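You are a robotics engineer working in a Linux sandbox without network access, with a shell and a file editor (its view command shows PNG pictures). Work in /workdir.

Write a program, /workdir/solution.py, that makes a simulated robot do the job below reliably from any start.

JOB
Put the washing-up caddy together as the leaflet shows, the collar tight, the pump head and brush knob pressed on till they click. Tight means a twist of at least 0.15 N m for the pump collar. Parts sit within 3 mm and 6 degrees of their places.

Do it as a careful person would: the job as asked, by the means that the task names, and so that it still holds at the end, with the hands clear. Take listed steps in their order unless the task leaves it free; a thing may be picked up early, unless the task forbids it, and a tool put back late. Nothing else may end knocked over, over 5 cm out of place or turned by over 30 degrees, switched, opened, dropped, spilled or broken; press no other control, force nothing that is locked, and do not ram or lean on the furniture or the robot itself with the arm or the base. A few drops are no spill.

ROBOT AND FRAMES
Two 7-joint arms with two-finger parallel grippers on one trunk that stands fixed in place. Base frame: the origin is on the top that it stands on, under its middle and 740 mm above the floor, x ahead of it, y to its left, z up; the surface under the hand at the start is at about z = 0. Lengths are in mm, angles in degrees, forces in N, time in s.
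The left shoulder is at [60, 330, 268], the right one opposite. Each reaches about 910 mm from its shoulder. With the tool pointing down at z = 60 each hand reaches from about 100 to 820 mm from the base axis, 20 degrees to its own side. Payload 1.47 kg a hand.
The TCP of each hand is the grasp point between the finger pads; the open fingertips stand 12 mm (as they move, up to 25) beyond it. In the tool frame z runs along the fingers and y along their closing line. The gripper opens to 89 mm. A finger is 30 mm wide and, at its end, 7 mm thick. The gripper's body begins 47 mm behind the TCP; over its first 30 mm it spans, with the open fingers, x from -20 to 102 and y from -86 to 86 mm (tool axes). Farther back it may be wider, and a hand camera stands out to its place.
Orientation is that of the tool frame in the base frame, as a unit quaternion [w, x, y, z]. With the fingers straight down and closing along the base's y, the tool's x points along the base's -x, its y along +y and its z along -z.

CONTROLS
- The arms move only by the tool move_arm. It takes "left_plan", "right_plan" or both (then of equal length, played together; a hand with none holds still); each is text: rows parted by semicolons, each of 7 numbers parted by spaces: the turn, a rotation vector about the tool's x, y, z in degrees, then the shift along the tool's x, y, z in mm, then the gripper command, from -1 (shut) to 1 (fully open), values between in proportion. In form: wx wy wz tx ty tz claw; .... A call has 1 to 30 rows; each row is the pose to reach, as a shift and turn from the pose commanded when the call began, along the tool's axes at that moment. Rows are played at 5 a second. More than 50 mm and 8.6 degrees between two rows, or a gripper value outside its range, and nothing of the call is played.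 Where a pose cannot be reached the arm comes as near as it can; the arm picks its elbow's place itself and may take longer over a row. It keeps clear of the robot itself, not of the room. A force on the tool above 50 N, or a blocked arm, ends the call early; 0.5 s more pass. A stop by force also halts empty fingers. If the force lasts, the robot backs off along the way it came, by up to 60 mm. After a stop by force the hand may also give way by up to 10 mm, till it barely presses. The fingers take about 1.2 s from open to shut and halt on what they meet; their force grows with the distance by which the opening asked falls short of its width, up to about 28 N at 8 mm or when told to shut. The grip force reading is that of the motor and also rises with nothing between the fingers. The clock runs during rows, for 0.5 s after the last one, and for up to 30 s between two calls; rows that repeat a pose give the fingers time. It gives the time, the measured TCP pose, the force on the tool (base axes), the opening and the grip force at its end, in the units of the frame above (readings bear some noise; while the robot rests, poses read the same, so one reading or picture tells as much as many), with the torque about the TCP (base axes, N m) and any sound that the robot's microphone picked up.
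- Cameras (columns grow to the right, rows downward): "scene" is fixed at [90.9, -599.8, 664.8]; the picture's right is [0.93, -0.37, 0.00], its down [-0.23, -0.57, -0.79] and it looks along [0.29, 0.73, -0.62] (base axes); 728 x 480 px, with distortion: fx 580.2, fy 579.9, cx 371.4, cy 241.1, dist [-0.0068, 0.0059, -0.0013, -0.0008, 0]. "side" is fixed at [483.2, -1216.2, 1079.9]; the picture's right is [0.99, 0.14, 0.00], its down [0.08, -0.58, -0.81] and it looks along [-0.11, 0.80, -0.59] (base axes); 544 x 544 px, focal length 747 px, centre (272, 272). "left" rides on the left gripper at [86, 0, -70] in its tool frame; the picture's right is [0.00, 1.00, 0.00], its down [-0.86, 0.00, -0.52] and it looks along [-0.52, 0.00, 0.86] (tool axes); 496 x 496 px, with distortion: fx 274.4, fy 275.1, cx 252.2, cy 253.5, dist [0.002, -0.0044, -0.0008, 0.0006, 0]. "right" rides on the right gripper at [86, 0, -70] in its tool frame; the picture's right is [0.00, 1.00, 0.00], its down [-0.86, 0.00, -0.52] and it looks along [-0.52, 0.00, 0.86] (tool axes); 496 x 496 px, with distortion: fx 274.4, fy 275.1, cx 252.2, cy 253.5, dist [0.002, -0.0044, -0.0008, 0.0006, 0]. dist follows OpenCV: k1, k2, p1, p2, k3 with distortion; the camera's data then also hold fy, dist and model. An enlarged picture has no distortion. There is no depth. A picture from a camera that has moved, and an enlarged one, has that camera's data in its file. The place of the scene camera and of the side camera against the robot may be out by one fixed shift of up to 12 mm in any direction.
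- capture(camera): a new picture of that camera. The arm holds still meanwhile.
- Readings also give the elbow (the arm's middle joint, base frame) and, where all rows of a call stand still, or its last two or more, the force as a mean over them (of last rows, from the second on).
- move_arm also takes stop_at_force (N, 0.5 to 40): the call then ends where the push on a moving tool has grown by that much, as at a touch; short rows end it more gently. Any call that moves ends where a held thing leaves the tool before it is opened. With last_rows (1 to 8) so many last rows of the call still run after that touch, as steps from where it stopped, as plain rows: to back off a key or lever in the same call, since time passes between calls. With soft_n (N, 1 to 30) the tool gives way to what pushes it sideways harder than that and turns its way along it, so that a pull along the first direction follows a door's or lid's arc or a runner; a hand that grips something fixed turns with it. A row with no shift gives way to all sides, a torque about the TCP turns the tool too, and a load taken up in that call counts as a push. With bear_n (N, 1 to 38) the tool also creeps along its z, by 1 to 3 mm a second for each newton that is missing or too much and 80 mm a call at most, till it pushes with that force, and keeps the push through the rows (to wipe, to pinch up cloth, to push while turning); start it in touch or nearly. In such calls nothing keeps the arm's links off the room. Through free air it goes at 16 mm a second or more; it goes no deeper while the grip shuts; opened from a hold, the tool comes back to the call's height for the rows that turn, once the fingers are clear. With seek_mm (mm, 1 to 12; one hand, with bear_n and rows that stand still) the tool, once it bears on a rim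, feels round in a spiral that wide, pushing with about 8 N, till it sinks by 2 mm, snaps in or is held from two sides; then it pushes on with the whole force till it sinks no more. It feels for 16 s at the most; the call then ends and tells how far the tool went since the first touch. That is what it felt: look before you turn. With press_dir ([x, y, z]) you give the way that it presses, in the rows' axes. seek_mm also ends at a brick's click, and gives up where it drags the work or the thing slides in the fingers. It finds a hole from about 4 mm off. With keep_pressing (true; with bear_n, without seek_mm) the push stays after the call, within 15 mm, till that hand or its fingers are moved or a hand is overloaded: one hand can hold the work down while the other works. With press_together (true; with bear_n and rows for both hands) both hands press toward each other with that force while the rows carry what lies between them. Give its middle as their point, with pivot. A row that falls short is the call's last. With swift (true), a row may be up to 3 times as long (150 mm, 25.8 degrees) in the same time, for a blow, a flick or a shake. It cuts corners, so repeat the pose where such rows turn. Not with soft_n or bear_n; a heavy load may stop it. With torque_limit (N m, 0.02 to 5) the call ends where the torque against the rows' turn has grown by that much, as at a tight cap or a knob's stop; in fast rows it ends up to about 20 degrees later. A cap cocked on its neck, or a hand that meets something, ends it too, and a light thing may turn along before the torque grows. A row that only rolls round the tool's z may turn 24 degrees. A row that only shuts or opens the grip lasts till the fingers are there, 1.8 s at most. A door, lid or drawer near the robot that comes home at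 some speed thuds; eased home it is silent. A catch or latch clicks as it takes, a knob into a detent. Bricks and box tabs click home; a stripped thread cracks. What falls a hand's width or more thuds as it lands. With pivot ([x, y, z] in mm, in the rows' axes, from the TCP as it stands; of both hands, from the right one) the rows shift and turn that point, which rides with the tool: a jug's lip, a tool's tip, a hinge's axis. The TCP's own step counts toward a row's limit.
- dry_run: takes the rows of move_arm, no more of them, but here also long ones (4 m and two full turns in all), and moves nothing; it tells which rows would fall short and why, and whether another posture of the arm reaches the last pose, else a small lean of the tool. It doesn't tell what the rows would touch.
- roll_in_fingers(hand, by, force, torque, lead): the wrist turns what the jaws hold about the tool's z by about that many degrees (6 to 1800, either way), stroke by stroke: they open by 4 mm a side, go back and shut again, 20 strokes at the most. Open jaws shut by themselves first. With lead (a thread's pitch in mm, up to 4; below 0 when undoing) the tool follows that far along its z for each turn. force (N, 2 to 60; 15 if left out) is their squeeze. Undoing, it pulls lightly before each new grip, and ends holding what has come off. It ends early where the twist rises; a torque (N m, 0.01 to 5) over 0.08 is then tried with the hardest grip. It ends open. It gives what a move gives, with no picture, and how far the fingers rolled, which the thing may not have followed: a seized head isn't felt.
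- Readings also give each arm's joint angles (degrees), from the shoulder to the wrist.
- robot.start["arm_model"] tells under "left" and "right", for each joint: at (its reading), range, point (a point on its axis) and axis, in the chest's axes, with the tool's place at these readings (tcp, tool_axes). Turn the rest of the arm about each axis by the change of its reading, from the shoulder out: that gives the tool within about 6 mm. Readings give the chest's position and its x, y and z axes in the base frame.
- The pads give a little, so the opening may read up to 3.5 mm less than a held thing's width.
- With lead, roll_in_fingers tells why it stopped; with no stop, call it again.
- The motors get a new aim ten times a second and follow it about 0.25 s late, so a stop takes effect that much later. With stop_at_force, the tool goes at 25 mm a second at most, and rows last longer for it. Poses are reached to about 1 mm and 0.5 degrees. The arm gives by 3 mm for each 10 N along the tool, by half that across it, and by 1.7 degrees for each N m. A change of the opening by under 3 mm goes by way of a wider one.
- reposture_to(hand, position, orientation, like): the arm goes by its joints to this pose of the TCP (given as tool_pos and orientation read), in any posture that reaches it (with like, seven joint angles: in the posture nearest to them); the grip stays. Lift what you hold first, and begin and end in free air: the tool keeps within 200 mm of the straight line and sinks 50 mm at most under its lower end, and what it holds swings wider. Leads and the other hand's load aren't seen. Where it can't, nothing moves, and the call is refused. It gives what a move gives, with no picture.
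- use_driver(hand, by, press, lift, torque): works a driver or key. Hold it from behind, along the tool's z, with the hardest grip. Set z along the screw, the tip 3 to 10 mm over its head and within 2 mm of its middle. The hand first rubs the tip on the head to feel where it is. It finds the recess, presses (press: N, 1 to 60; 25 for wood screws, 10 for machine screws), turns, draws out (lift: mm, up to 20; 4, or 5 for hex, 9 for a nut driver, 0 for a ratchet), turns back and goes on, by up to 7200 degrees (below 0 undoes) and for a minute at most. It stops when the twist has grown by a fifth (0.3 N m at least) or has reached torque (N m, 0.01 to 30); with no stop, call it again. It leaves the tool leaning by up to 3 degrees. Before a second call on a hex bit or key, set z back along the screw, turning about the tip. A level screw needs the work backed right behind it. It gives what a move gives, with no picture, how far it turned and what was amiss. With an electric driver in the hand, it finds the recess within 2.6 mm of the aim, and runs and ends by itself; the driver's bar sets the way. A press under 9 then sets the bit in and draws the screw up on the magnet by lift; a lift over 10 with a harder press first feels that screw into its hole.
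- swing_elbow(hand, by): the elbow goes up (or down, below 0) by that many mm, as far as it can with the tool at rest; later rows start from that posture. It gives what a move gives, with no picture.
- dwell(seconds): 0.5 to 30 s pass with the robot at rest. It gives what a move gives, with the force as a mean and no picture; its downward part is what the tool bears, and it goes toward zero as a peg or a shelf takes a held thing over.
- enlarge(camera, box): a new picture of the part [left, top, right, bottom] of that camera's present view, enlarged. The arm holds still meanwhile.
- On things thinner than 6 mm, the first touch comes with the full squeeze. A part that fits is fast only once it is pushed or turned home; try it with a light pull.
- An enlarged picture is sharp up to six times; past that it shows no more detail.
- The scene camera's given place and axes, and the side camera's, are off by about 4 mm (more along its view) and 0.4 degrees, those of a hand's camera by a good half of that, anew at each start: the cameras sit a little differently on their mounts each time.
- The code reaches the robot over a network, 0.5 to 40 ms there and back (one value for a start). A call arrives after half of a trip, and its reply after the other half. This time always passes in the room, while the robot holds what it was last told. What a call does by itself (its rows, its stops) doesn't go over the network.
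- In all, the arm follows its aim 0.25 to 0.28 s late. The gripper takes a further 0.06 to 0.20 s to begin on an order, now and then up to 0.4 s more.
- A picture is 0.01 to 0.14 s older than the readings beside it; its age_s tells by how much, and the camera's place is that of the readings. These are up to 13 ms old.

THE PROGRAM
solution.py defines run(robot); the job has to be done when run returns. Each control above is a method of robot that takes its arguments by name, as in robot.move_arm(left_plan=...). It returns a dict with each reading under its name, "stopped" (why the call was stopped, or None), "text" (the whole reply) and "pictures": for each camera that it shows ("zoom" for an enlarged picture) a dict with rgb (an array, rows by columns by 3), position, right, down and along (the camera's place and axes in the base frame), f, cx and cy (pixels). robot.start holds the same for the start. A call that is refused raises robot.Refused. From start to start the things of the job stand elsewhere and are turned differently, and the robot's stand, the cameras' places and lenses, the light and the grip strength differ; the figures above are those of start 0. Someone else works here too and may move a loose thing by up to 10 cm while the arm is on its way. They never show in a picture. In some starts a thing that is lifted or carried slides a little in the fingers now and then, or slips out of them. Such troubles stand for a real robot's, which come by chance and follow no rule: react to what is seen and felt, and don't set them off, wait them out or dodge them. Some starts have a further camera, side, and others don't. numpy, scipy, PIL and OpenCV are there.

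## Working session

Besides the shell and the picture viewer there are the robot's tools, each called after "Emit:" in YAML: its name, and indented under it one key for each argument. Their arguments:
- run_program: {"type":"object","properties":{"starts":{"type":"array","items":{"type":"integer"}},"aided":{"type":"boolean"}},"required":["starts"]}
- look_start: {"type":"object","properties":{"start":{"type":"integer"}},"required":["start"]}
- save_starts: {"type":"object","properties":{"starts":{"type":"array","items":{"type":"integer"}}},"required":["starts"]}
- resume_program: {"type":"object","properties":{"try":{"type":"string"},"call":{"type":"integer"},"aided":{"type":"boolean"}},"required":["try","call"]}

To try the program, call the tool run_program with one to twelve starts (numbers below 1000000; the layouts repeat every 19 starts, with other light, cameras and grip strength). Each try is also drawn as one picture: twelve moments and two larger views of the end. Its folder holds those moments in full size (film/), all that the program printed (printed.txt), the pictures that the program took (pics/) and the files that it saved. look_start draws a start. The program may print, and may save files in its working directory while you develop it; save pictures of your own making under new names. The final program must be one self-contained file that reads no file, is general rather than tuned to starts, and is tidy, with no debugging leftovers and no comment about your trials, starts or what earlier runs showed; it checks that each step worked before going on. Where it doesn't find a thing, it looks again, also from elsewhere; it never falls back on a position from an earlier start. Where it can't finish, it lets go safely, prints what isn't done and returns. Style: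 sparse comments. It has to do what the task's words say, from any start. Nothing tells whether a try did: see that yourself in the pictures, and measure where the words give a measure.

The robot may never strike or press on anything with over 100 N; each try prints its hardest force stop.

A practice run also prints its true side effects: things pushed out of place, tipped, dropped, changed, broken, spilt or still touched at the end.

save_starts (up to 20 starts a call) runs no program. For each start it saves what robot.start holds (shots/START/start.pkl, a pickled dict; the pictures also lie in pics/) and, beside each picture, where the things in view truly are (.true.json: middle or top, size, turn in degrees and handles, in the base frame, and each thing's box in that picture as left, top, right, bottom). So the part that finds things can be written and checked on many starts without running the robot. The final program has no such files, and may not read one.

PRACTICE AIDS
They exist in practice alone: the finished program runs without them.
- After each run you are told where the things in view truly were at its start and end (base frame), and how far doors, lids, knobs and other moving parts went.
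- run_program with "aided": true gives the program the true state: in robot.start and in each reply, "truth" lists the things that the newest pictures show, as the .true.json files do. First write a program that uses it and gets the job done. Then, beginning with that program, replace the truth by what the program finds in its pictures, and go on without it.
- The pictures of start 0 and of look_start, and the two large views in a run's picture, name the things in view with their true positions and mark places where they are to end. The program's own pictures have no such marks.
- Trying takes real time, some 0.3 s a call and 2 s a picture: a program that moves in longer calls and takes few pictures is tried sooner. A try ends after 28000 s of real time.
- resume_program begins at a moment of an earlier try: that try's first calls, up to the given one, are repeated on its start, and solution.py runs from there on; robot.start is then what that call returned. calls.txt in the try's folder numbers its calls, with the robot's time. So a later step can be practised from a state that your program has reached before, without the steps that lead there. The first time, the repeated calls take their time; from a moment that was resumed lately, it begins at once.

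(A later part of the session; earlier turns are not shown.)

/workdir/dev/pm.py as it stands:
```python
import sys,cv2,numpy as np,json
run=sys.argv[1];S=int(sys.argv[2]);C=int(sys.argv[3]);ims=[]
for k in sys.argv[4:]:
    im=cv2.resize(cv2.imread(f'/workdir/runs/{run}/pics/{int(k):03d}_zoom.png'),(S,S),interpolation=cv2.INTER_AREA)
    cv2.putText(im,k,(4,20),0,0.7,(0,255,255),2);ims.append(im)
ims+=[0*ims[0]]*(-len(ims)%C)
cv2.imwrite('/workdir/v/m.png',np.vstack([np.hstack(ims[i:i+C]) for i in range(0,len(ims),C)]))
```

```bash
cd /workdir && cat src/70_rig.py; cat build.sh buildf.sh until.sh; cat dev/st.py
```

```text
# ---------------------------------------------------------------- looking for things

SEEN, PLAIN = 0.36, 0.48
SURVEYS = ([(320, 500, -60), (290, 260, -10), (360, 20, 20)],
           [(430, 440, 0), (250, 430, -120), (300, 150, -90), (250, 60, -170), (440, 150, -30)])


class Lost(Exception):
    """A thing that the job needs is nowhere to be seen."""


def outer_points(thing, T):
    vertices = thing.mesh.vertices
    return apply(T, vertices[np.linspace(0, len(vertices) - 1, 40).astype(int)])


class Rig:
    """The robot, and what it knows of the table."""

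    def __init__(self, robot):
        self.robot, self.reading, self.scene = robot, robot.start, Scene()
        self.random, self.calibrated = np.random.default_rng(0), False
        self.setbacks = self.doubts = 0
        self.arms = [Arm(self, hand) for hand in HANDS]

    def whim(self):
        """A chance cost, so that what has failed is not simply done the same way again."""
        return self.random.uniform(0, 8 * min(self.setbacks, 4))

    def call(self, control, **arguments):
        reply = getattr(self.robot, control)(**arguments)
        if 'left_tool_pos' in reply:
            self.reading = reply
        return reply

    def obstacles(self, arm, parked=False, but=()):
        but = [*but, *(each.part for each in self.arms)]
        return (TOP + STAND + self.scene.solids(*but) + self.scene.cloths + self.scene.ceiling(*but)
                + arm.other.column + arm.other.body(arm.other.home if parked else None).grown(10))

    def free_arms(self, point):
        return sorted((arm for arm in self.arms if not arm.part), key=lambda arm: -arm.side * point[1])

    def look(self, arm, points, targets, apart=(), elevation=55, distance=200, spare=Solids()):
        """Brings a camera to where it sees the points, from another side than the given places do."""
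        centre, obstacles = (points.min(0) + points.max(0)) / 2, self.obstacles(arm) + spare
        blinds = arm.other.blinds() + arm.column + STAND + self.scene.solids(*targets) + self.scene.cloths
        tools, costs, now = [], [], arm.tool[:3, 3]
        _, spread, axes = np.linalg.svd((points - points.mean(0))[:, :2], full_matrices=False)
        edge_on = axes[0] * (spread[1] < 0.1 * spread[0])
        for azimuth, high in itertools.product(range(0, 360, 20), (25, 35, 45, 57, 70, 82)):
            out = rot(Z, azimuth) @ rot(Y, -high) @ X
            cost = (250 * blinds.hides(centre + distance * out, points).mean() + abs(high - elevation)
                    + 120 * abs(out[:2] @ edge_on) + sum(2.5 * max(65 - angle(out, eye - centre), 0) for eye in apart))
            for further, roll in itertools.product((0, 60, 130), (0, 50, -50)):
                R = rot(out, roll) @ rot(Z, azimuth + 180) @ DOWN @ rot(Y, high - 70)
                T = pose(centre + (distance + further) * out - R @ CAMERA[:3, 3], R)
                crossing = max(arm.side * (arm.other.tool[1, 3] - T[1, 3]), 0)
                tools.append(T)
                costs.append(cost + 0.2 * further + 0.08 * abs(roll) + 0.06 * length(T[:3, 3] - now) + crossing
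                             + arm.bother(T))

        def postures():
            options = []
            for k in np.argsort(costs):
                if len(options) >= 12 or len(options) >= 2 and costs[k] + 20 > options[0][0]:
                    yield options.pop(0)[1]
                q, strain = arm.posture(tools[k], obstacles, arm.load())
                if q is not None:
                    options = sorted(options + [(costs[k] + 0.35 * strain, q)], key=lambda option: option[0])
            yield from (q for _, q in options)

        return any(arm.travel(q) for q in itertools.islice(postures(), 6))

    def inspect(self, points, size, targets, count=2, arms=None, **where):
        """Pictures of the points from different sides."""
        centre, views = (points.min(0) + points.max(0)) / 2, []
        for arm in arms or self.free_arms(centre):
            arm.other.park()
            while len(views) < count and self.look(arm, points, targets, [view.eye for view in views], **where):
                views.append(arm.picture(centre, size))
            if len(views) == count:
                break
        return views

    def survey(self, places):
        views = []
        for arm in self.free_arms(Y):
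            arm.other.park()
            for x, y, yaw in places:
                q, _ = arm.posture(pose([x, y * arm.side, 385], rot(Z, yaw * arm.side) @ DOWN), self.obstacles(arm))
                if q is not None and arm.travel(q):
                    views += arm.panorama()
            if arm.table_colour is None:
                colours = [view.colours()[::8, ::8].reshape(-1, 3) for view in views if view.arm is arm]
                arm.table_colour = np.median(np.vstack(colours), 0)
        return views

    def confirm(self, thing, T, least):
        """Takes a close look at a place, and notes how the thing lies if it is there."""
        size = 2 * thing.mesh.radius + 50
        views = self.inspect(outer_points(thing, T), size, [thing], distance=max(200, size))
        score, T = self.scene.settle(thing, T, views)
        note('confirm', thing, score, T, views=views)
        if score > least:
            self.scene.put(thing, T)
        return thing.sure

    def search(self, thing, views, area, trust=np.inf, least=PLAIN):
        """Looks for a thing in these pictures, and goes to see the likeliest places unless one scores over trust."""
        tried = []
        for any_way in (False, True)[:1 + isinstance(thing, Part)]:
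            fits = self.scene.candidates(thing, views, area, any_way)
            for score, T in fits:
                middle = apply(T, thing.mesh.middle)
                if score < 0.25 or len(tried) >= 2 + 2 * any_way:
                    break
                if all(length(middle - other) > 20 for other in tried):
                    tried.append(middle)
                    note('search', thing, score, T)
                    if score > trust and not any_way and T[2, 2] > 0.99:
                        self.scene.put(thing, T)
                    if thing.sure or self.confirm(thing, T, least):
                        return True
        return False

    def locate(self, thing):
        """Finds a thing anew: near where it last was, else on the whole table."""
        thing.sure = False
        for least, elevation in ((PLAIN, 75), (SEEN, 50)):
            if thing.pose is not None:
                centre = thing.middle * [1, 1, 0] + 20 * Z
                around = centre + lattice(steps(90, 45), steps(90, 45), [20])
                views = self.inspect(around, 330 + thing.mesh.radius, [], elevation=elevation, distance=300)
                if self.search(thing, views, square(centre, 150), least=least):
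                    return
            if any(self.search(thing, self.survey(places), TABLE, least=least) for places in SURVEYS[::-1]):
                return
        raise Lost(f'the {thing.name} is not to be found')

    def calibrate(self, survey):
        base = self.scene.base
        for _ in range(3):
            views = [view for view in survey if view.frames(outer_points(base, base.pose)).mean() > 0.7]
            for arm in self.arms:
                views += self.inspect(outer_points(base, base.pose), 260, [base], 3, [arm], distance=230)
            miss = calibrate(self.arms, base, views, self.scene.others(base))
            note('calibrated', base, miss, base.pose, views=views)
            if miss < 0.5:
                self.calibrated = True
                return
            survey = []
            self.locate(base)
        raise Lost('the pictures of the base do not agree')

    def take_stock(self):
        """Finds everything on the table."""
        scene = self.scene
        for arm in self.arms:
            arm.move(shifted(arm.tool, max(370 - arm.tool[2, 3], 0) * Z), 30)
            arm.grip(89)
        views = self.survey(SURVEYS[0])
        for thing in (scene.leaflet, scene.base, *scene.packings, *scene.parts):
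            areas = [TABLE]
            if thing is scene.leaflet:
                areas = [TABLE * [0, 0.6] + [[420, 0], [720, 0]]]
            elif thing in scene.parts[4:]:
                areas.insert(0, square(scene.packings[1].middle, 130))
            if not thing.sure and not any(self.search(thing, views, area, PLAIN) for area in areas):
                self.locate(thing)
            if thing is scene.base and not self.calibrated:
                self.calibrate(views)
            if thing is scene.packings[0]:
                scene.turn_packing(views)
        scene.find_cloths(views)
#!/bin/sh
# build.sh [state.pkl]: debug build, optionally resuming from a saved state
cd /workdir && cat src/*.py dev/note.py > solution.py
[ -n "$1" ] && python -c "
import base64,zlib,sys
print('_STATE=pickle.loads(zlib.decompress(base64.b64decode(%r)))'%base64.b64encode(zlib.compress(open('$1','rb').read())).decode())" >> solution.py
python -c "import ast;ast.parse(open('solution.py').read())"
#!/bin/sh
# final build: the sources without the debugging notes
cd /workdir && cat src/*.py | grep -v "^ *note(" | sed 's/ as refusal:/:/' > solution.py
python -c "import ast;ast.parse(open('solution.py').read())"
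#!/bin/sh
# until.sh state.pkl "part name": debug build that resumes from a state and stops after that part
cd /workdir && ./build.sh "$1" && cat >> solution.py <<F
_fit=Job.fit
Job.fit=lambda self,part: _fit(self,part) and part.name!='$2'
F
# offline access to saved states: job=state('runs/.../s123.pkl'); views,d=noted('runs/.../n12.pkl')
exec(open('/workdir/dev/env.py').read())
for f in sorted(glob.glob('/workdir/src/[6-9]*.py')): exec(compile(open(f).read(),f,'exec'))
exec(open('/workdir/dev/note.py').read().split('_init,_call,')[0])
def note(*a,**k): pass
def state(path):
    st=pickle.load(open(path,'rb'))
    class R: start=st['start']
    job=Job(R);_load(job,st);return job
def setq(job,a,q):
    T=a.chain.forward(q);job.reading=dict(job.reading);job.reading[a.hand+'_joint angles']=q;job.reading[a.hand+'_tool_pos']=T[:3,3];job.reading[a.hand+'_orientation']=np.roll(Rotation.from_matrix(T[:3,:3]).as_quat(),1)
def noted(path):
    d=pickle.load(open(path,'rb'));S=Scene();T={t.name:t for t in (*S.fixtures,*S.parts)};V=[]
    for n,p in d['others'].items(): S.put(T[n],p)
    for w in d['views']:
        v=View.__new__(View);a=FakeArm();a.mount,a.offset,a.table_colour,a.hand=w['mount'],w['offset'],w['colour'],w['hand']
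        v.rgb,v.f,v.centre,v.given,v.arm,v.blinds=w['rgb'],w['f'],w['centre'],w['given'],a,Solids(w['frames'],w['sizes']);V.append(v)
    return V,T[d['name']],d,S
def show(r): return f'{r.arm.hand[0]} w{r.grasp.width} o{r.opening:.0f} g{r.grasp.cost:.0f} c{r.cost:.0f} z{r.before[:3,2]} q{r.posture.round()}' if r else None
if __name__=='__main__' and len(sys.argv)>2 and sys.argv[0].endswith('st.py'):
    run_=(glob.glob(f'/workdir/runs/{sys.argv[1]}')+glob.glob(f'/workdir/runs/{sys.argv[1]}*'))[0];ims=[]
    for k in sys.argv[2:]:
        V,th,d,S=noted(f'{run_}/n{k}.pkl')
        ims+=[draw(v,th,d['T'],others=S.others(th)) if d['T'] is not None else v.rgb for v in V]
    mont(ims,'/workdir/v/n.png',min(4,len(ims)),400 if len(ims)>2 else None)
```

```bash
cd /workdir && ls runs/042_start107 | head -50; cut -c1-260 runs/042_start107/notes.txt | head -60; echo ...; cut -c1-260 runs/042_start107/notes.txt | tail -8; wc -l runs/042_start107/*.txt
```

```text
calls.txt
film
film.png
n10.pkl
n16.pkl
n18.pkl
n19.pkl
n2.pkl
n20.pkl
n22.pkl
n24.pkl
n25.pkl
n26.pkl
n28.pkl
n30.pkl
n31.pkl
n32.pkl
n34.pkl
n35.pkl
n38.pkl
n40.pkl
n6.pkl
notes.txt
pics
printed.txt
s108.pkl
s1166.pkl
s118.pkl
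s130.pkl
s138.pkl
s154.pkl
s176.pkl
s184.pkl
s69.pkl
s77.pkl
s91.pkl
solution.py
trace.txt
#0 c30 52s search leaflet 0.74 [ 544.2 -125.2    0. ] z[  0   0 100] x-93
#1 c30 54s search base 0.63 [217.2 -74.3   0. ] z[  0   0 100] x-45
#2 c54 101s calibrated base 0.17 [215.9 -75.8   0. ] z[  0   0 100] x-45[array([-2.6, -0.3,  2.3,  0.7, -1.1,  1.8]), array([ 0.3,  0.4, -1.7,  1.4, -2.4,  0.7])]
#3 c54 104s search pump packing 0.72 [297.5 173.7  -0. ] z[  0   0 100] x-92
#4 c54 106s search rail packing 0.76 [ 291.3 -316.5   -0. ] z[  0   0 100] x92
#5 c54 111s search bottle 0.76 [177.1 267.   25.7] z[-87 -50   0] x3
#6 c63 138s confirm bottle 0.79 [177.1 266.9  25.7] z[-87 -49   0] x-113
#7 c63 141s search pump 0.63 [351.1 132.4  18. ] z[  0   0 100] x-1
#8 c63 145s search collar 0.77 [230.1  96.9  14. ] z[  0   0 100] x-1
#9 c63 159s search pump head 0.70 [279.5 295.3  23. ] z[   0    0 -100] x98
#10 c69 199s confirm pump head 0.71 [279.2 295.5  23. ] z[   0    0 -100] x97
#11 c69 203s search grate 0.75 [ 231.6 -349.6   24. ] z[  0   0 100] x90
#12 c69 207s search brush head 0.64 [ 304.7 -275.8   24. ] z[  0   0 100] x0
#13 c69 212s search knob 0.55 [ 333.7 -358.    24. ] z[  0   0 100] x1
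#14 c69 214s search rail 0.75 [ 371.5 -313.8    4. ] z[  0   0 100] x2
#15 c69 222s pick bottle 134.47 [213.8 287.7  90.3] z[-62 -35 -71] x-150 left w51.4 tilt135 c157
#16 c73 248s take bottle 0.73 [177.  266.7  25.7] z[-87 -49   0] x-106
#17 c80 263s hand over bottle 0.08 [327.  -92.3 217. ] z[-27  92 -27] x180 right w51.4 tilt0 c209
#18 c86 280s in hand bottle 0.69 d[1.7 0.4 0.7] r[ 0.3 -0.  -0.3]
#19 c102 320s parent base 0.53 d[ 0.7 -1.2 -0. ] r[-0. -0.  0.]
#20 c102 320s in hand bottle 0.81 d[0.  0.8 0.2] r[-0. -0.  0.]
#21 c104 328s lowered bottle 0.78 d[-0.2  0.5  0.8] r[ 0.1 -0.2  0.1] 
#22 c108 337s verify bottle 0.73 d[-0.5  0.7  0.5] r[0.3 0.1 0.4]
#23 c108 337s pick pump 1.60 [351.1 132.4 202.9] z[   0    0 -100] x44 left w12.1 tilt0 c26
#24 c114 349s take pump 0.62 [351.5 133.   18. ] z[  0   0 100] x2
#25 c124 372s parent bottle 0.71 d[-0.4 -0.1 -0. ] r[-0.  0. -0.]
#26 c124 373s in hand pump 0.48 d[-2.3  0.6 -0.6] r[ 0.2  1.1 -0. ]
#27 c126 382s lowered pump 0.12 d[ 0.3 -0.2  0.1] r[-0.1  0.3  0.2] 
#28 c130 390s verify pump 0.65 d[0.4 0.2 0. ] r[ 0.4 -0.3 -0. ]
#29 c130 390s pick collar 4.80 [230.   96.9 110. ] z[   0    0 -100] x14 left w32.2 tilt0 c36
#30 c134 397s take collar 0.76 [229.4  97.9  14. ] z[  0   0 100] x-3
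#31 c148 426s parent pump 0.67 d[ 0.4 -0.2 -0. ] r[ 0.  0. -0.]
#32 c148 427s in hand collar 0.68 d[-0.1  0.4  0.2] r[ 1.1  0.5 -0. ]
#33 c150 435s lowered collar -0.21 d[-0.2  0.6 -0.2] r[0.3 0.  0. ] 
#34 c154 442s verify collar 0.77 d[-0.   0.6 -0.5] r[0.  0.1 0. ]
#35 c162 455s take collar 0.74 [152.8 -26.5 102.5] z[  0   0 100] x-43
#36 c166 520s rolled collar 4.80 [153.1 -25.7 124.9] z[  -1    0 -100] x-161
   c167 roll_in_fingers the twist at the wrist rose to the torque asked for []
#37 c167 583s rolled collar 5.60 [153.8 -25.2 124.1] z[  -3   -1 -100] x-125 the twist at the wrist rose to the torque asked for
#38 c176 602s verify collar 0.75 d[ 0.4  1.6 -7.8] r[-0.4  0.1  0. ]
#39 c176 607s pick pump head 155.60 [279.2 295.5 109.6] z[   0    0 -100] x22 right w16.9 tilt180 c57
#40 c180 618s take pump head 0.70 [279.  294.7  23. ] z[   0    0 -100] x97
#41 c191 650s hand over pump head 6.00 [304.7  94.3 181.9] z[   0 -100    0] x0 left w22 tilt0 c356
# c194 refused left [-94.   9.  91. 164.  84.  83.   2.] it found no way there; nothing moved
# c195 refused left [-94.   9.  91. 164.  84.  83.   2.] it found no way there; nothing moved
# c195 refused left [-78.   5.  72. 163.  73.  84.  18.] it found no way there; nothing moved
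# c196 refused left [-78.   5.  72. 163.  73.  84.  18.] it found no way there; nothing moved
# c197 refused left [-78.   5.  72. 163.  73.  84.  18.] it found no way there; nothing moved
# c198 refused left [-78.   5.  72. 163.  73.  84.  18.] it found no way there; nothing moved
# c199 refused left [-78.   5.  72. 163.  73.  84.  18.] it found no way there; nothing moved
# c200 refused left [-78.   5.  72. 163.  73.  84.  18.] it found no way there; nothing moved
# c201 refused left [-78.   5.  72. 163.  73.  84.  18.] it found no way there; nothing moved
# c202 refused left [-78.   5.  72. 163.  73.  84.  18.] it found no way there; nothing moved
# c203 refused left [-78.   5.  72. 163.  73.  84.  18.] it found no way there; nothing moved
# c204 refused left [-78.   5.  72. 163.  73.  84.  18.] it found no way there; nothing moved
# c205 refused left [-78.   5.  72. 163.  73.  84.  18.] it found no way there; nothing moved
# c206 refused left [-78.   5.  72. 163.  73.  84.  18.] it found no way there; nothing moved
# c207 refused left [-78.   5.  72. 163.  73.  84.  18.] it found no way there; nothing moved
# c208 refused left [-78.   5.  72. 163.  73.  84.  18.] it found no way there; nothing moved
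# c209 refused left [-78.   5.  72. 163.  73.  84.  18.] it found no way there; nothing moved
...
# c1160 refused left [-78.   5.  72. 163.  73.  84.  18.] it found no way there; nothing moved
# c1161 refused left [-78.   5.  72. 163.  73.  84.  18.] it found no way there; nothing moved
# c1162 refused left [-78.   5.  72. 163.  73.  84.  18.] it found no way there; nothing moved
# c1163 refused left [-78.   5.  72. 163.  73.  84.  18.] it found no way there; nothing moved
# c1164 refused left [-78.   5.  72. 163.  73.  84.  18.] it found no way there; nothing moved
# c1165 refused left [-78.   5.  72. 163.  73.  84.  18.] it found no way there; nothing moved
>> Stopping: RecursionError('maximum recursion depth exceeded')
>> Not done: pump head, grate, brush head, knob, rail
  1179 runs/042_start107/calls.txt
  1018 runs/042_start107/notes.txt
     2 runs/042_start107/printed.txt
  1178 runs/042_start107/trace.txt
  3377 total
```

```bash
cd /workdir && sed -n 186,200p runs/042_start107/trace.txt | cut -c1-330; tail -14 runs/042_start107/trace.txt | cut -c1-330; sed -n 190,198p runs/042_start107/calls.txt | cut -c1-300; cat dev/note.py
```

```text
c186 reposture_to hand=right like=[ 50.  -8.  15.  95. -12.  74.  48.] | r [306.5, 109.8, 457.4] w16.2 F[0.7, 0.2, -0.9]
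c187 reposture_to hand=right like=[  6.  22.  50. 116. -13.  52.  31.] | r [351.9, 79.5, 124.8] w16.2 F[0.1, 0.4, -0.1]
c188 reposture_to hand=right like=[-38.  52.  85. 137. -15.  31.  14.] | r [300.0, 77.1, 143.8] w16.2 F[-0.1, 0.6, 0.2]
c189 reposture_to hand=right like=[-82.  82. 120. 158. -16.  10.  -3.] | r [351.8, -45.2, 433.0] w16.2 F[-0.5, 0.0, 0.4]
c190 reposture_to hand=right like=[-88.  83.  97. 161.   2.  10. -41.] | r [401.0, -80.0, 277.3] w16.2 F[0.5, -0.8, 0.0]
c191 reposture_to hand=right like=[-84.  98.  59. 167. -44.   5. -33.] | r [304.2, -27.9, 182.3] w16.2 F[0.8, -0.3, 0.1]
c192 move_arm  | l [319.8, 499.9, 380.0] w35.6 F[0.0, 0.0, 0.2]
c193 reposture_to hand=left like=[-53. -18.  28. 141.  20.  89.  76.] | l [299.9, 370.9, 186.3] w35.6 F[-0.3, 0.2, 0.6]
c194 reposture_to hand=left like=[-74.  -5.  55. 160.  40.  87.  65.] | l [202.4, 225.3, 111.3] w35.6 F[-0.4, -0.5, 1.3]
c195 reposture_to hand=left like=[-81.   2.  71. 162.  62.  84.  34.] | l [250.2, 147.3, 136.0] w35.6 F[0.3, -0.9, 0.6]
c196 reposture_to hand=left like=[-71.   3.  62. 162.  67.  85.  26.] | l [263.3, 131.5, 144.5] w35.6 F[-0.5, -0.1, -0.1]
c197 reposture_to hand=left like=[-70.   4.  62. 162.  70.  85.  22.] | l [269.2, 124.3, 148.3] w35.6 F[0.1, -0.3, -0.5]
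c198 reposture_to hand=left like=[-70.   4.  63. 163.  72.  85.  20.] | l [272.3, 120.3, 150.7] w35.6 F[0.8, 0.1, 0.1]
c199 reposture_to hand=left like=[-70.   4.  63. 163.  73.  85.  19.] | l [274.4, 119.4, 152.0] w35.6 F[0.1, 0.3, -0.7]
c200 reposture_to hand=left like=[-70.   4.  63. 163.  73.  85.  18.] | l [275.1, 118.0, 153.0] w35.6 F[0.1, -0.1, -0.2]
c1165 reposture_to hand=left like=[-70.   4.  63. 163.  73.  85.  18.] | l [275.4, 117.7, 153.1] w35.6 F[0.8, -0.5, -0.2]
c1167 reposture_to hand=left like=[-47. -13.  27. 139.  37.  90.  52.] | l [344.9, 285.6, 202.7] w35.6 F[-0.4, -0.2, -0.2]
c1168 reposture_to hand=left like=[-33. -30.  -0. 116.  -0.  94.  87.] | l [319.6, 499.9, 405.2] w35.6 F[0.2, 0.0, -0.7]
c1169 reposture_to hand=left like=[-33. -31.  -0. 121.  -0.  91.  87.] | l [320.3, 499.8, 380.3] w35.6 F[-0.4, 0.3, -0.2]
c1170 reposture_to hand=right like=[-59.  88.  73. 156. -27.  23.  -5.] | r [223.0, 34.9, 147.1] w16.0 F[-0.4, 1.3, 0.1]
c1171 reposture_to hand=right like=[-33.  78.  87. 145. -10.  40.  23.] | r [109.9, 76.8, 192.0] w16.0 F[-0.2, 0.6, 0.2]
c1172 reposture_to hand=right like=[-10.  44.  90. 122.  -6.  48.  25.] | r [130.3, 172.2, 223.1] w16.0 F[0.0, -0.2, -0.6]
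c1173 reposture_to hand=right like=[  6.  22.  50. 116. -14.  52.  31.] | r [352.7, 79.3, 125.5] w16.0 F[0.4, 0.3, 0.3]
c1174 reposture_to hand=right like=[ 15.   4.  20. 143.  -2.  34.  37.] | r [387.1, -99.6, 67.4] w16.0 F[-0.3, -0.2, 0.5]
c1175 move_arm stop_at_force=4 | r [388.0, -99.4, 39.1] w16.0 F[-0.5, 0.1, 1.1] STOP stopped in row 7 (right hand): the force on the tool changed
c1176 move_arm  | r [388.0, -99.4, 39.0] w36.4 F[-0.6, -0.1, 0.1]
c1177 move_arm  | r [387.1, -99.0, 109.1] w36.4 F[-0.7, 0.7, 0.8]
c1178 reposture_to hand=right like=[-10. -17.  11. 131.   1.  66.  61.] | r [445.2, -324.8, 246.3] w36.4 F[0.5, 0.7, 1.2]
c1179 reposture_to hand=right like=[-33. -31.  -0. 121.  -0.  91.  87.] | r [321.0, -499.7, 379.7] w36.4 F[0.5, -0.1, 0.2]
190 438.4 s reposture_to
191 439.9 s reposture_to
192 441.1 s move_arm
193 442.4 s reposture_to
194 443.6 s reposture_to
195 445.0 s reposture_to
196 445.9 s reposture_to
197 446.7 s reposture_to
198 447.4 s reposture_to


import pickle,time,base64,zlib
np.set_printoptions(precision=1,suppress=True,linewidth=170)
_N=[0];_T0=time.time();_JOB=[None];_STATE=None
def _log(s): open('notes.txt','a').write(s+'\n')
def note(tag,thing=None,score=None,T=None,views=None,was=None,reach=None,text=None):
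    job=_JOB[0]
    if not isinstance(thing,Thing): _log(f'# c{job.calls} {tag} {thing} {score} {T}');return
    s=f'#{_N[0]} c{job.calls} {time.time()-_T0:.0f}s {tag} {thing.name} {score:.2f}'
    if T is not None:
        if was is not None:
            if views: T=thing.nearest_twin(T,was)
            s+=f' d{T[:3,3]-was[:3,3]} r{rotvec(T[:3,:3]@was[:3,:3].T)}'
        else: s+=f' {T[:3,3]} z{np.round(T[:3,2]*100).astype(int)} x{heading(T[:3,0]):.0f}'
    if reach: s+=f' {reach.arm.hand} w{reach.grasp.width} tilt{angle(reach.grasp.tool[:3,2],-Z):.0f} c{reach.cost:.0f}'
    if text: s+=' '+text[:80]
    if tag in('lowered','felt','pushed'): s+=' '+' '.join(l[:60] for l in job.reading['text'].split('\n') if 'heard' in l)
    if tag=='calibrated': s+=str([np.r_[a.mount[:3,3],10*rotvec(a.mount[:3,:3])] for a in job.arms])
    _log(s)
    if views:
        pickle.dump(dict(tag=tag,name=thing.name,T=T,was=was,score=score,others={o.name:o.pose for o in job.scene.others(thing)},views=[dict(rgb=v.rgb,f=v.f,centre=v.centre,given=v.given,mount=v.arm.mount,offset=v.arm.offset,colour=v.arm.table_colour,frames=v.blinds.frames,sizes=v.blinds.sizes,hand=v.arm.hand) for v in views]),open(f'n{_N[0]}.pkl','wb'))
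    _N[0]+=1
_PLAIN=(type(None),bool,int,float,str,np.ndarray,np.floating,np.bool_)
def _plain(o): return {k:v for k,v in vars(o).items() if isinstance(v,_PLAIN) or (isinstance(v,list) and all(isinstance(x,_PLAIN) for x in v) and k not in('rests','holds'))}
def _dump(job):
    S=job.scene;start=dict(job.start0);start['pictures']={h:{**start['pictures'][h],'rgb':np.zeros((len(start['pictures'][h]['rgb']),1))} for h in HANDS}
    return dict(start=start,reading={k:v for k,v in job.reading.items() if k!='pictures'},job={k:v for k,v in _plain(job).items()},
        things={t.name:{k:v for k,v in _plain(t).items() if k in('pose','sure','fitted','fast','clicked','tries')} for t in (*S.fixtures,*S.parts)},cloths=(S.cloths.frames,S.cloths.sizes),
        arms=[(_plain(a),a.part and a.part.name) for a in job.arms])
def _load(job,st):
    S=job.scene;T={t.name:t for t in (*S.fixtures,*S.parts)}
    for n,d in st['things'].items(): vars(T[n]).update(d)
    S.cloths=Solids(*st['cloths']);vars(job).update(st['job']);job.reading=st['reading']
    for a,(d,p) in zip(job.arms,st['arms']): a.aim=a.tool;vars(a).update(d);a.part=T.get(p)
_init,_call,_advance,_stock,_recover=Rig.__init__,Rig.call,Job.advance,Rig.take_stock,Job.recover
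def _i(self,robot):
    self.calls=0;_JOB[0]=self
    if _STATE:
        class R: start=_STATE['start']
        _init(self,R);self.robot=robot
    else: _init(self,robot)
    self.start0=self.reading
def _c(self,control,**k):
    r=_call(self,control,**k);self.calls+=1
    extra=[l[:150] for l in r['text'].split('\n') if 'heard' in l or 'reach' in l]
    if [e for e in extra if 'snap' not in e] or (r['stopped'] and 'stop_at_force' not in k): _log(f'   c{self.calls} {control} {str(r["stopped"])[:100]} {extra}')
    open('trace.txt','a').write(f'c{self.calls} {control} '+' '.join(f'{a}={np.round(b,0) if isinstance(b,list) else b}' for a,b in k.items() if 'plan' not in a and a not in('orientation','position'))+''.join(f' | {h[0]} {r[h+"_tool_pos"]} w{r[h+"_width"]} F{r[h+"_force"]}' for h in HANDS if h+'_tool_pos' in r and (k.get('hand')==h or h+'_plan' in k))+(f' STOP {r["stopped"][:60]}' if r['stopped'] else '')+'\n')
    return r
def _a(self): pickle.dump(_dump(self),open(f's{self.calls}.pkl','wb'));return _advance(self)
def _r(self): pickle.dump(_dump(self),open(f's{self.calls}.pkl','wb'));return _recover(self)
def _s(self):
    if _STATE and not self.calibrated: _load(self,_STATE);self.calibrated=True
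    else: _stock(self)
Rig.__init__,Rig.call,Job.advance,Rig.take_stock,Job.recover=_i,_c,_a,_s,_r
_print=print
def print(*a):
    _print(*a);_log('>> '+' '.join(map(str,a)))
```

```bash
cd /workdir && cat src/20_kin.py src/25_solid.py
```

```text
# ---------------------------------------------------------------- kinematics

def swing(axis, a, b):
    """The turn about axis that brings a nearest to b."""
    along = (a @ axis) * (b @ axis)
    return np.degrees(np.arctan2(cross(a, b) @ axis, np.sum(a * b, -1) - along))


def swing_twice(u, v, a, b, sign):
    """Turns about the square axes u and v (v first) that take a to b, and where they exist."""
    a, b = unit(a), unit(b)
    rest = 1 - (b @ u) ** 2 - (a @ v) ** 2
    c = (b @ u)[..., None] * u + (a @ v)[..., None] * v + (sign * np.sqrt(np.abs(rest)))[..., None] * cross(u, v)
    return swing(u, c, b), swing(v, a, c), rest > 0


class Chain:
    """One arm as seven screw axes in the base frame."""

    def __init__(self, model, chest):
        self.zero = np.array(model['at'], float)
        self.low, self.high = np.array(model['range'], float).T
        self.points = apply(chest, model['point'])
        self.axes = unit(np.array(model['axis']) @ chest[:3, :3].T)
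        self.tool = chest @ pose(model['tcp'], orthonormal(np.array(model['tool_axes']).T))
        self.shoulder, self.elbow, self.wrist = self.points[[1, 3, 5]]
        self.twists = pose(cross(self.points, self.axes), cross(np.eye(3), self.axes[:, None])) - np.diag([0, 0, 0, 1])

    def joint(self, i, change):
        a = np.radians(change)[..., None, None]
        return np.eye(4) + np.sin(a) * self.twists[i] + (1 - np.cos(a)) * (self.twists[i] @ self.twists[i])

    def links(self, q):
        turns = self.joint(slice(7), np.asarray(q, float) - self.zero)
        return list(itertools.accumulate(np.moveaxis(turns, -3, 0), np.matmul))

    def forward(self, q):
        return self.links(q)[-1] @ self.tool

    def jacobian(self, q):
        """The tool's pose, and how it changes with each joint."""
        links = np.stack(self.links(q), -3)
        tool = links[..., 6, :, :] @ self.tool
        axes = dot(links[..., :3, :3], self.axes[:, None])
        points = dot(links[..., :3, :3], self.points[:, None]) + links[..., :3, 3]
        shift = np.radians(cross(axes, tool[..., None, :3, 3] - points))
        return tool, np.swapaxes(np.concatenate([shift, axes], -1), -1, -2)

    def postures(self, T, step=5.0):
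        """All postures that reach T, sampled along the last joint."""
        last = np.repeat(np.arange(self.low[6] + 2, self.high[6], step) - self.zero[6], 4)
        wrist_sign, shoulder_sign = np.resize([1, -1], len(last)), np.resize([1, 1, -1, -1], len(last))
        A = T @ inv(self.tool) @ self.joint(6, -last)
        reach = length(apply(A, [self.wrist])[:, 0] - self.shoulder)
        axis = self.axes[3]
        upper, fore = self.shoulder - self.elbow, self.wrist - self.elbow
        cos = (upper @ upper + fore @ fore - reach ** 2) / (2 * length(upper) * length(fore))
        now = swing(axis, upper, fore)
        d4 = np.sign(now) * np.degrees(np.arccos(np.clip(cos, -1, 1))) - now
        a = apply(inv(A), [self.shoulder])[:, 0] - self.wrist
        b = apply(self.joint(3, -d4), [self.shoulder])[:, 0] - self.wrist
        d5, d6, ok = swing_twice(self.axes[4], self.axes[5], a, b, wrist_sign)
        R = A[:, :3, :3] @ np.swapaxes(rot(axis, d4) @ rot(self.axes[4], d5) @ rot(self.axes[5], d6), 1, 2)
        d1, d2, ok2 = swing_twice(self.axes[0], self.axes[1], np.tile(self.axes[2], (len(last), 1)),
                                  R @ self.axes[2], shoulder_sign)
        R = np.swapaxes(rot(self.axes[0], d1) @ rot(self.axes[1], d2), 1, 2) @ R
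        d3 = swing(self.axes[2], axis, R @ axis)
        middle = (self.low + self.high) / 2
        q = middle + wrap(np.stack([d1, d2, d3, d4, d5, d6, last], 1) + self.zero - middle)
        return q[ok & ok2 & (np.abs(cos) < 1) & (self.margin(q) > 0)]

    def margin(self, q):
        return np.minimum(q - self.low, self.high - q).min(-1)

    def follow(self, q, T, steps=4):
        """The postures that the least joint motion leads to when the tool goes straight to T."""
        q = np.array(q, float)
        for left in list(range(steps, 0, -1)) + [1]:
            now, J = self.jacobian(q)
            error = np.concatenate([(T - now)[..., :3, 3], rotvec((T @ inv(now))[..., :3, :3])], -1) / left
            Jt = np.swapaxes(J, -1, -2)
            q = q + (Jt @ np.linalg.solve(J @ Jt + 1e-3 * np.eye(6), error[..., None]))[..., 0]
        return q


# ---------------------------------------------------------------- collision shapes

class Solids:
    """Convex pieces, each a box swept by a disc in its xy plane and by a ball."""

    def __init__(self, frames=np.zeros((0, 4, 4)), sizes=()):
        self.frames, self.sizes = np.asarray(frames, float), np.reshape(sizes, (-1, 5)).astype(float)
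        self.half = self.sizes[:, :3] + self.sizes[:, 3:4] * [1, 1, 0] + self.sizes[:, 4:]

    def __add__(self, other):
        lead = np.broadcast_shapes(self.frames.shape[:-3], other.frames.shape[:-3])
        frames = [np.broadcast_to(s.frames, lead + s.frames.shape[-3:]) for s in (self, other)]
        return Solids(np.concatenate(frames, -3), np.vstack([self.sizes, other.sizes]))

    def at(self, T):
        return Solids(T[..., None, :, :] @ self.frames, self.sizes)

    def grown(self, by):
        return Solids(self.frames, self.sizes + [0, 0, 0, 0, by])

    def above(self, z):
        """The pieces that reach higher than z."""
        tall = self.frames[:, 2, 3] + dot(np.abs(self.frames[:, 2, :3]), self.half) > z
        return Solids(self.frames[tall], self.sizes[tall])

    def clearance(self, other, limit=40.0):
        """A lower bound of the distance to the other solids, for each placing of these."""
        lead = self.frames.shape[:-3]
        if not self.frames.size or not other.frames.size:
            return np.full(lead, float(limit))
        mine, back = self.frames.reshape(-1, len(self.sizes), 4, 4), inv(other.frames)
        local = np.moveaxis(apply(back, mine[..., :3, 3].reshape(-1, 3)), 0, 1)
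        far = length(np.maximum(np.abs(local) - other.half, 0)).reshape(len(mine), -1, len(other.sizes))
        pairs = np.array(np.nonzero(far < length(self.half)[:, None] + limit))
        result = np.full(len(mine), float(limit))
        for k, i, j in np.array_split(pairs, pairs.shape[1] // 2000 + 1, 1):
            np.minimum.at(result, k, separation(back[j] @ mine[k, i], self.sizes[i], other.sizes[j]))
        return result.reshape(lead)

    def hides(self, eye, points):
        """Which of the points are out of sight from eye; the camera's own housing does not count."""
        back = inv(self.frames)
        start = apply(back, [eye])
        run = apply(back, points) - start + 1e-9
        a, b = (-self.half[:, None] - start) / run, (self.half[:, None] - start) / run
        enter = np.maximum(np.minimum(a, b).max(2), 30 / length(points - eye))
        leave = np.minimum(np.maximum(a, b).min(2), 1)
        i, j = np.nonzero(enter < leave)
        share = enter[i, j, None] + (leave - enter)[i, j, None] * np.linspace(0, 1, 7)
        out = np.maximum(np.abs(start[i] + share[..., None] * run[i, j, None]) - self.sizes[i, None, :3], 0)
        across = np.maximum(np.hypot(out[..., 0], out[..., 1]) - self.sizes[i, 3:4], 0)
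        hidden = np.zeros(len(points), bool)
        hidden[j[(np.hypot(across, out[..., 2]) <= self.sizes[i, 4:] + 1e-6).any(1)]] = True
        return hidden


def separation(T, a, b):
    """The widest gap along a few axes between pieces a, placed at T, and pieces b at the origin."""
    R, p = T[:, :3, :3], T[:, :3, 3]
    own = np.swapaxes(R, 1, 2)
    near = p
    for _ in range(3):
        far = np.clip(near, -b[:, :3], b[:, :3])
        near = p + np.einsum('nij,nj->ni', R, np.clip(np.einsum('nij,nj->ni', own, far - p), -a[:, :3], a[:, :3]))
    link = near - far
    round_a = link - own[:, 2] * np.sum(link * own[:, 2], 1, keepdims=True)
    axes = unit(np.concatenate([own, np.broadcast_to(np.eye(3), own.shape),
                                cross(own[:, :, None], np.eye(3)).reshape(-1, 9, 3),
                                np.stack([link, link * [1, 1, 0], round_a], 1)], 1) + 1e-9)
    width = 0
    for n, size in ((np.abs(axes @ R), a), (np.abs(axes), b)):
        width = width + (n @ size[:, :3, None])[..., 0] + np.hypot(n[..., 0], n[..., 1]) * size[:, 3:4] + size[:, 4:]
    return (np.abs(axes @ p[..., None])[..., 0] - width).max(1)


def box(low, high, corner=0.0):
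    half = np.abs(np.subtract(high, low)) / 2
    return Solids([pose(np.add(low, high) / 2)], [*(half - [corner, corner, 0]), corner, 0])


def drum(radius, low, high):
    return box([-radius, -radius, low], [radius, radius, high], radius)


def rod(a, b, radius):
    run = np.subtract(b, a)
    return Solids([pose(np.add(a, b) / 2, align(Z, run))], [0, 0, length(run) / 2, 0, radius])


def joined(solids):
    return sum(solids, Solids())


def tip_reach(opening):
    """How far the fingertips stand beyond the TCP."""
    return np.sqrt(55 ** 2 - (opening / 2 - 9) ** 2) - 30


@functools.lru_cache(None)
def finger_solids(opening):
    y, tip = opening / 2, tip_reach(opening)
    one = box([-15, y, tip - 42], [15, y + 7, tip]) + box([-10, y + 1, tip - 45], [10, y + 13, tip - 6])
    return one + one.at(turn(Z, 180))


@functools.lru_cache(None)
def palm_solids(opening):
    y, tip = opening / 2, tip_reach(opening)
    links = (box([-16, y + 3, tip - 56], [16, y + 20, tip - 36]) + box([-14, y - 2, -75], [14, y + 33, tip - 50])
             + box([-12, 30, -100], [12, 54 + 0.74 * y, -40 - 0.35 * y]))
    return (links + links.at(turn(Z, 180)) + box([-21, -45, -100], [28, 45, -46], 8)
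            + box([-37, -51, -152], [38, 51, -90], 22) + box([-57, -18, -119], [-30, 18, -78])
            + box([-15, -15, -30], [15, 15, 0]).at(CAMERA) + rod([90, 0, -85], [37, 0, -120], 9)
            + box([-39, -54, -182], [39, 54, -150], 30))


def hand_solids(opening):
    return finger_solids(round(opening)) + palm_solids(round(opening))


def link_solids(chain):
    """Solids for the links that follow some of the joints, as they stand at the chain's zero."""
    point, axis = chain.points, chain.axes
    fore, down = axis[4] * np.sign(axis[4] @ (point[5] - point[3])), chain.tool[:3, 2]
    return {1: rod(point[1] - 60 * axis[1], point[1] + 60 * axis[1], 60) + rod(point[1], point[2], 62),
            3: rod(point[3] - 55 * axis[3], point[3] + 55 * axis[3], 62) + rod(point[3], point[5] - 240 * fore, 60),
            4: rod(point[5] - 260 * fore, point[5] - 150 * fore, 48)
            + rod(point[5] - 150 * fore - 15 * axis[5], point[5] - 55 * axis[5], 46)
            + rod(point[5] - 55 * axis[5], point[5] + 10 * axis[5], 44),
            5: rod(point[6] - 65 * down, point[6] - 110 * down, 42) + rod(point[5], point[6] - 90 * down, 42)}
dev/note.py also writes trace.txt and s<calls>.pkl states; ./build.sh runs/X/sK.pkl + resume_program(call=K) resumes; dev/st.py: state(), noted(); 'python dev/st.py 018 15 16' draws notes to v/n.png
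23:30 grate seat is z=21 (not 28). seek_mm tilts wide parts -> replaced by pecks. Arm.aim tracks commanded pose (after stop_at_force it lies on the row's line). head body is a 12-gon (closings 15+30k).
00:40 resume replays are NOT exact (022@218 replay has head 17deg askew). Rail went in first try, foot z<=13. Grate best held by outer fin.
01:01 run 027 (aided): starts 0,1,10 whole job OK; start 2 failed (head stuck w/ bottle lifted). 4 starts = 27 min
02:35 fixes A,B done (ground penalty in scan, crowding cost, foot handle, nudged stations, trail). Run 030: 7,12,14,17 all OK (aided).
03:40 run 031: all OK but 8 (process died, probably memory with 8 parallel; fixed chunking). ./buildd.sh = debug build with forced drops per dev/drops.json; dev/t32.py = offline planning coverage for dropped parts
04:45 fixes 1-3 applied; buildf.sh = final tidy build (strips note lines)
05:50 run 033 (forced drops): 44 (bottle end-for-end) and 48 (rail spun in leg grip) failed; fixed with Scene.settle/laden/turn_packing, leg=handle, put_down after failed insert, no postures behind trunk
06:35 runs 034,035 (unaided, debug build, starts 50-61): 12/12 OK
```

```bash
cd /workdir && ls runs/041_start107 runs/041_start107/pics | head -150 | tr '\n' ' '; echo; sed -n 300,375p runs/041_start107/calls.txt | tr '\n' ';'; cat runs/041_start107/printed.txt
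```

```text
runs/041_start107: calls.txt film film.png pics printed.txt solution.py  runs/041_start107/pics: 000_left.json 000_left.png 000_right.json 000_right.png 000_scene.json 000_scene.png 000_side.json 000_side.png 010_zoom.json 010_zoom.png 011_zoom.json 011_zoom.png 013_zoom.json 013_zoom.png 014_zoom.json 014_zoom.png 019_zoom.json 019_zoom.png 020_zoom.json 020_zoom.png 025_zoom.json 025_zoom.png 026_zoom.json 026_zoom.png 029_zoom.json 029_zoom.png 030_zoom.json 030_zoom.png 035_zoom.json 035_zoom.png 036_zoom.json 036_zoom.png 043_zoom.json 043_zoom.png 046_zoom.json 046_zoom.png 050_zoom.json 050_zoom.png 057_zoom.json 057_zoom.png 061_zoom.json 061_zoom.png 065_zoom.json 065_zoom.png 073_zoom.json 073_zoom.png 077_zoom.json 077_zoom.png 080_zoom.json 080_zoom.png 084_zoom.json 084_zoom.png 089_zoom.json 089_zoom.png 1001_zoom.json 1001_zoom.png 1005_zoom.json 1005_zoom.png 1009_zoom.json 1009_zoom.png 1012_zoom.json 1012_zoom.png 1017_zoom.json 1017_zoom.png 1019_zoom.json 1019_zoom.png 1021_zoom.json 1021_zoom.png 1023_zoom.json 1023_zoom.png 1027_zoom.json 1027_zoom.png 1034_zoom.json 1034_zoom.png 103_zoom.json 103_zoom.png 1044_zoom.json 1044_zoom.png 1045_zoom.json 1045_zoom.png 104_zoom.json 104_zoom.png 1063_zoom.json 1063_zoom.png 1064_zoom.json 1064_zoom.png 1070_zoom.json 1070_zoom.png 1071_zoom.json 1071_zoom.png 1080_zoom.json 1080_zoom.png 1083_zoom.json 1083_zoom.png 121_zoom.json 121_zoom.png 122_zoom.json 122_zoom.png 128_zoom.json 128_zoom.png 129_zoom.json 129_zoom.png 135_zoom.json 135_zoom.png 146_zoom.json 146_zoom.png 147_zoom.json 147_zoom.png 152_zoom.json 152_zoom.png 153_zoom.json 153_zoom.png 158_zoom.json 158_zoom.png 168_zoom.json 168_zoom.png 169_zoom.json 169_zoom.png 174_zoom.json 174_zoom.png 175_zoom.json 175_zoom.png 180_zoom.json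 180_zoom.png 194_zoom.json 194_zoom.png 196_zoom.json 196_zoom.png 201_zoom.json 201_zoom.png 238_zoom.json 238_zoom.png 239_zoom.json 239_zoom.png 260_zoom.json 260_zoom.png 261_zoom.json 261_zoom.png 267_zoom.json 267_zoom.png 268_zoom.json 
300 603.0 s move_arm;301 604.3 s move_arm;302 605.2 s move_arm;303 606.6 s move_arm;304 607.5 s move_arm;305 608.7 s move_arm;306 609.6 s move_arm;307 611.0 s move_arm;308 611.9 s move_arm;309 613.1 s move_arm;310 614.0 s move_arm;311 615.3 s move_arm;312 616.5 s move_arm;313 617.9 s move_arm;314 619.0 s move_arm;315 619.0 s enlarge;316 619.0 s enlarge;317 620.6 s move_arm;318 622.0 s move_arm;319 623.0 s move_arm;320 624.4 s move_arm;321 625.3 s move_arm;322 626.5 s move_arm;323 627.4 s move_arm;324 628.8 s move_arm;325 629.7 s move_arm;326 631.0 s move_arm;327 631.9 s move_arm;328 633.3 s move_arm;329 634.2 s move_arm;330 635.6 s move_arm;331 636.5 s move_arm;332 637.8 s move_arm;333 640.1 s move_arm;334 641.9 s reposture_to;335 643.4 s reposture_to;336 645.3 s reposture_to;337 647.8 s move_arm;338 648.9 s move_arm;339 651.0 s move_arm;340 653.4 s move_arm;341 655.1 s reposture_to;342 655.1 s enlarge;343 657.2 s reposture_to;344 659.1 s reposture_to;345 659.1 s enlarge;346 662.1 s reposture_to;347 662.1 s enlarge;348 664.4 s reposture_to;349 666.3 s reposture_to;350 667.1 s reposture_to;351 667.2 s enlarge;352 682.4 s move_arm;353 684.5 s reposture_to;354 686.6 s reposture_to;355 686.6 s enlarge;356 688.1 s move_arm;357 690.2 s move_arm;358 691.3 s move_arm;359 693.3 s move_arm;360 694.8 s reposture_to;361 696.2 s reposture_to;362 698.4 s reposture_to;363 703.3 s move_arm;364 705.5 s reposture_to;365 707.2 s reposture_to;366 708.9 s reposture_to;367 709.9 s reposture_to;368 710.0 s enlarge;369 710.0 s enlarge;370 711.5 s move_arm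;371 713.6 s move_arm;372 714.5 s move_arm;373 716.0 s move_arm;374 716.9 s move_arm;375 718.4 s move_arm;Trying again: the left arm finds no way to its work
Trying again: the grate does not go in
Trying again: the pump head is not in its seat
Trying again: there is no way to grasp the pump head
Trying again: there is no way to grasp the pump head
Trying again: there is no way to grasp the pump head
Trying again: there is no way to grasp the pump head
The caddy is put together.
```

```bash
cd /workdir && grep -n enlarge runs/041_start107/calls.txt | awk '{print $1}' | cut -d: -f2 | tr '\n' ' '; echo; ls runs/041_start107/pics | grep zoom.png | cut -d_ -f1 | sort -n | tr '\n' ' '; echo; sed -n 236,300p runs/041_start107/calls.txt | tr '\n' ';'; cat runs/041_start107/pics/343_zoom.json | head -50
```

```text
8 9 11 12 16 17 21 22 24 25 29 30 35 38 41 47 50 53 59 62 64 68 72 84 85 100 101 106 107 113 122 123 128 129 133 142 143 148 149 153 165 167 171 198 199 218 219 225 226 235 244 245 263 264 270 271 277 278 296 297 315 316 342 345 347 351 355 368 369 387 388 396 399 402 413 414 427 428 433 434 442 453 454 459 460 466 476 477 483 484 488 491 493 496 498 501 503 506 509 512 514 517 520 523 526 529 534 535 538 539 542 543 545 546 550 551 555 556 559 560 563 564 566 567 571 572 577 580 583 586 589 592 597 598 600 601 605 606 610 611 613 614 618 619 622 625 628 631 633 638 642 645 648 651 653 658 663 668 673 676 678 681 684 686 688 691 693 698 704 707 711 712 715 716 719 720 722 723 727 728 732 733 736 737 740 741 743 744 748 749 754 760 766 769 772 776 778 781 784 787 790 793 795 797 800 803 805 807 809 813 815 818 820 823 828 829 832 833 836 837 839 840 844 845 849 850 853 854 857 858 860 861 865 866 869 872 874 877 879 882 885 889 894 895 897 898 902 903 907 908 910 911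 915 916 919 923 927 930 934 938 941 945 947 949 951 955 962 972 973 991 992 998 999 1007 1010 
010 011 013 014 019 020 025 026 029 030 035 036 043 046 050 057 061 065 073 077 080 084 089 103 104 121 122 128 129 135 146 147 152 153 158 168 169 174 175 180 194 196 201 238 239 260 261 267 268 278 287 288 307 308 315 316 322 323 342 343 361 362 389 392 395 399 403 417 418 436 437 446 449 452 463 464 478 479 484 485 493 505 506 511 512 518 529 530 536 537 541 544 546 549 551 554 557 560 563 566 568 572 575 578 582 585 590 591 594 595 598 599 602 603 607 608 612 613 616 617 620 621 623 624 628 629 634 638 641 644 648 651 656 657 659 660 664 665 669 670 672 673 678 679 682 685 688 691 694 699 703 706 709 712 715 720 725 730 735 739 741 744 747 749 752 755 757 762 768 771 776 777 780 781 784 785 787 788 792 793 797 798 801 802 805 806 808 809 813 814 819 825 832 835 838 842 844 847 850 854 857 860 862 864 868 871 873 875 877 881 883 886 889 892 897 898 901 902 905 906 908 909 913 914 918 919 922 923 926 927 929 930 934 935 938 941 944 947 949 952 955 959 964 965 967 968 972 973 977 978 981 982 986 987 990 994 998 1001 1005 1009 1012 1017 1019 1021 1023 1027 1034 1044 1045 1063 1064 1070 1071 1080 1083 
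236 518.4 s move_arm;237 520.6 s move_arm;238 521.9 s move_arm;239 523.8 s move_arm;240 525.4 s reposture_to;241 530.3 s move_arm;242 532.0 s move_arm;243 534.2 s reposture_to;244 534.2 s enlarge;245 534.3 s enlarge;246 535.9 s move_arm;247 537.6 s move_arm;248 538.5 s move_arm;249 539.7 s move_arm;250 540.6 s move_arm;251 541.9 s move_arm;252 542.8 s move_arm;253 544.2 s move_arm;254 545.2 s move_arm;255 546.5 s move_arm;256 547.5 s move_arm;257 548.7 s move_arm;258 549.6 s move_arm;259 550.9 s move_arm;260 551.8 s move_arm;261 553.2 s move_arm;262 554.4 s move_arm;263 554.4 s enlarge;264 554.4 s enlarge;265 556.3 s move_arm;266 558.1 s reposture_to;267 559.2 s reposture_to;268 564.1 s move_arm;269 566.2 s reposture_to;270 566.2 s enlarge;271 566.3 s enlarge;272 568.4 s move_arm;273 570.2 s reposture_to;274 571.2 s reposture_to;275 576.1 s move_arm;276 578.9 s reposture_to;277 578.9 s enlarge;278 579.0 s enlarge;279 580.6 s move_arm;280 582.2 s move_arm;281 583.1 s move_arm;282 584.4 s move_arm;283 585.4 s move_arm;284 586.7 s move_arm;285 587.6 s move_arm;286 588.9 s move_arm;287 589.9 s move_arm;288 591.1 s move_arm;289 592.1 s move_arm;290 593.3 s move_arm;291 594.2 s move_arm;292 595.5 s move_arm;293 596.7 s move_arm;294 597.9 s move_arm;295 599.0 s move_arm;296 599.1 s enlarge;297 599.1 s enlarge;298 600.7 s move_arm;299 602.1 s move_arm;300 603.0 s move_arm;{"position": [351.7, 181.8, 190.9], "right": [0.8651, -0.5016, -0.0044], "down": [-0.1168, -0.2099, 0.9708], "along": [-0.4878, -0.8392, -0.2402], "f": 1097.2, "cx": 252.8, "cy": 476.9, "age_s": 0.017}
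```

```bash
cd /workdir && python dev/pm.py 041_start107 400 4 278 287 288 307 308 315 316 322 323 342 343 361
```

```text
(no output)
```

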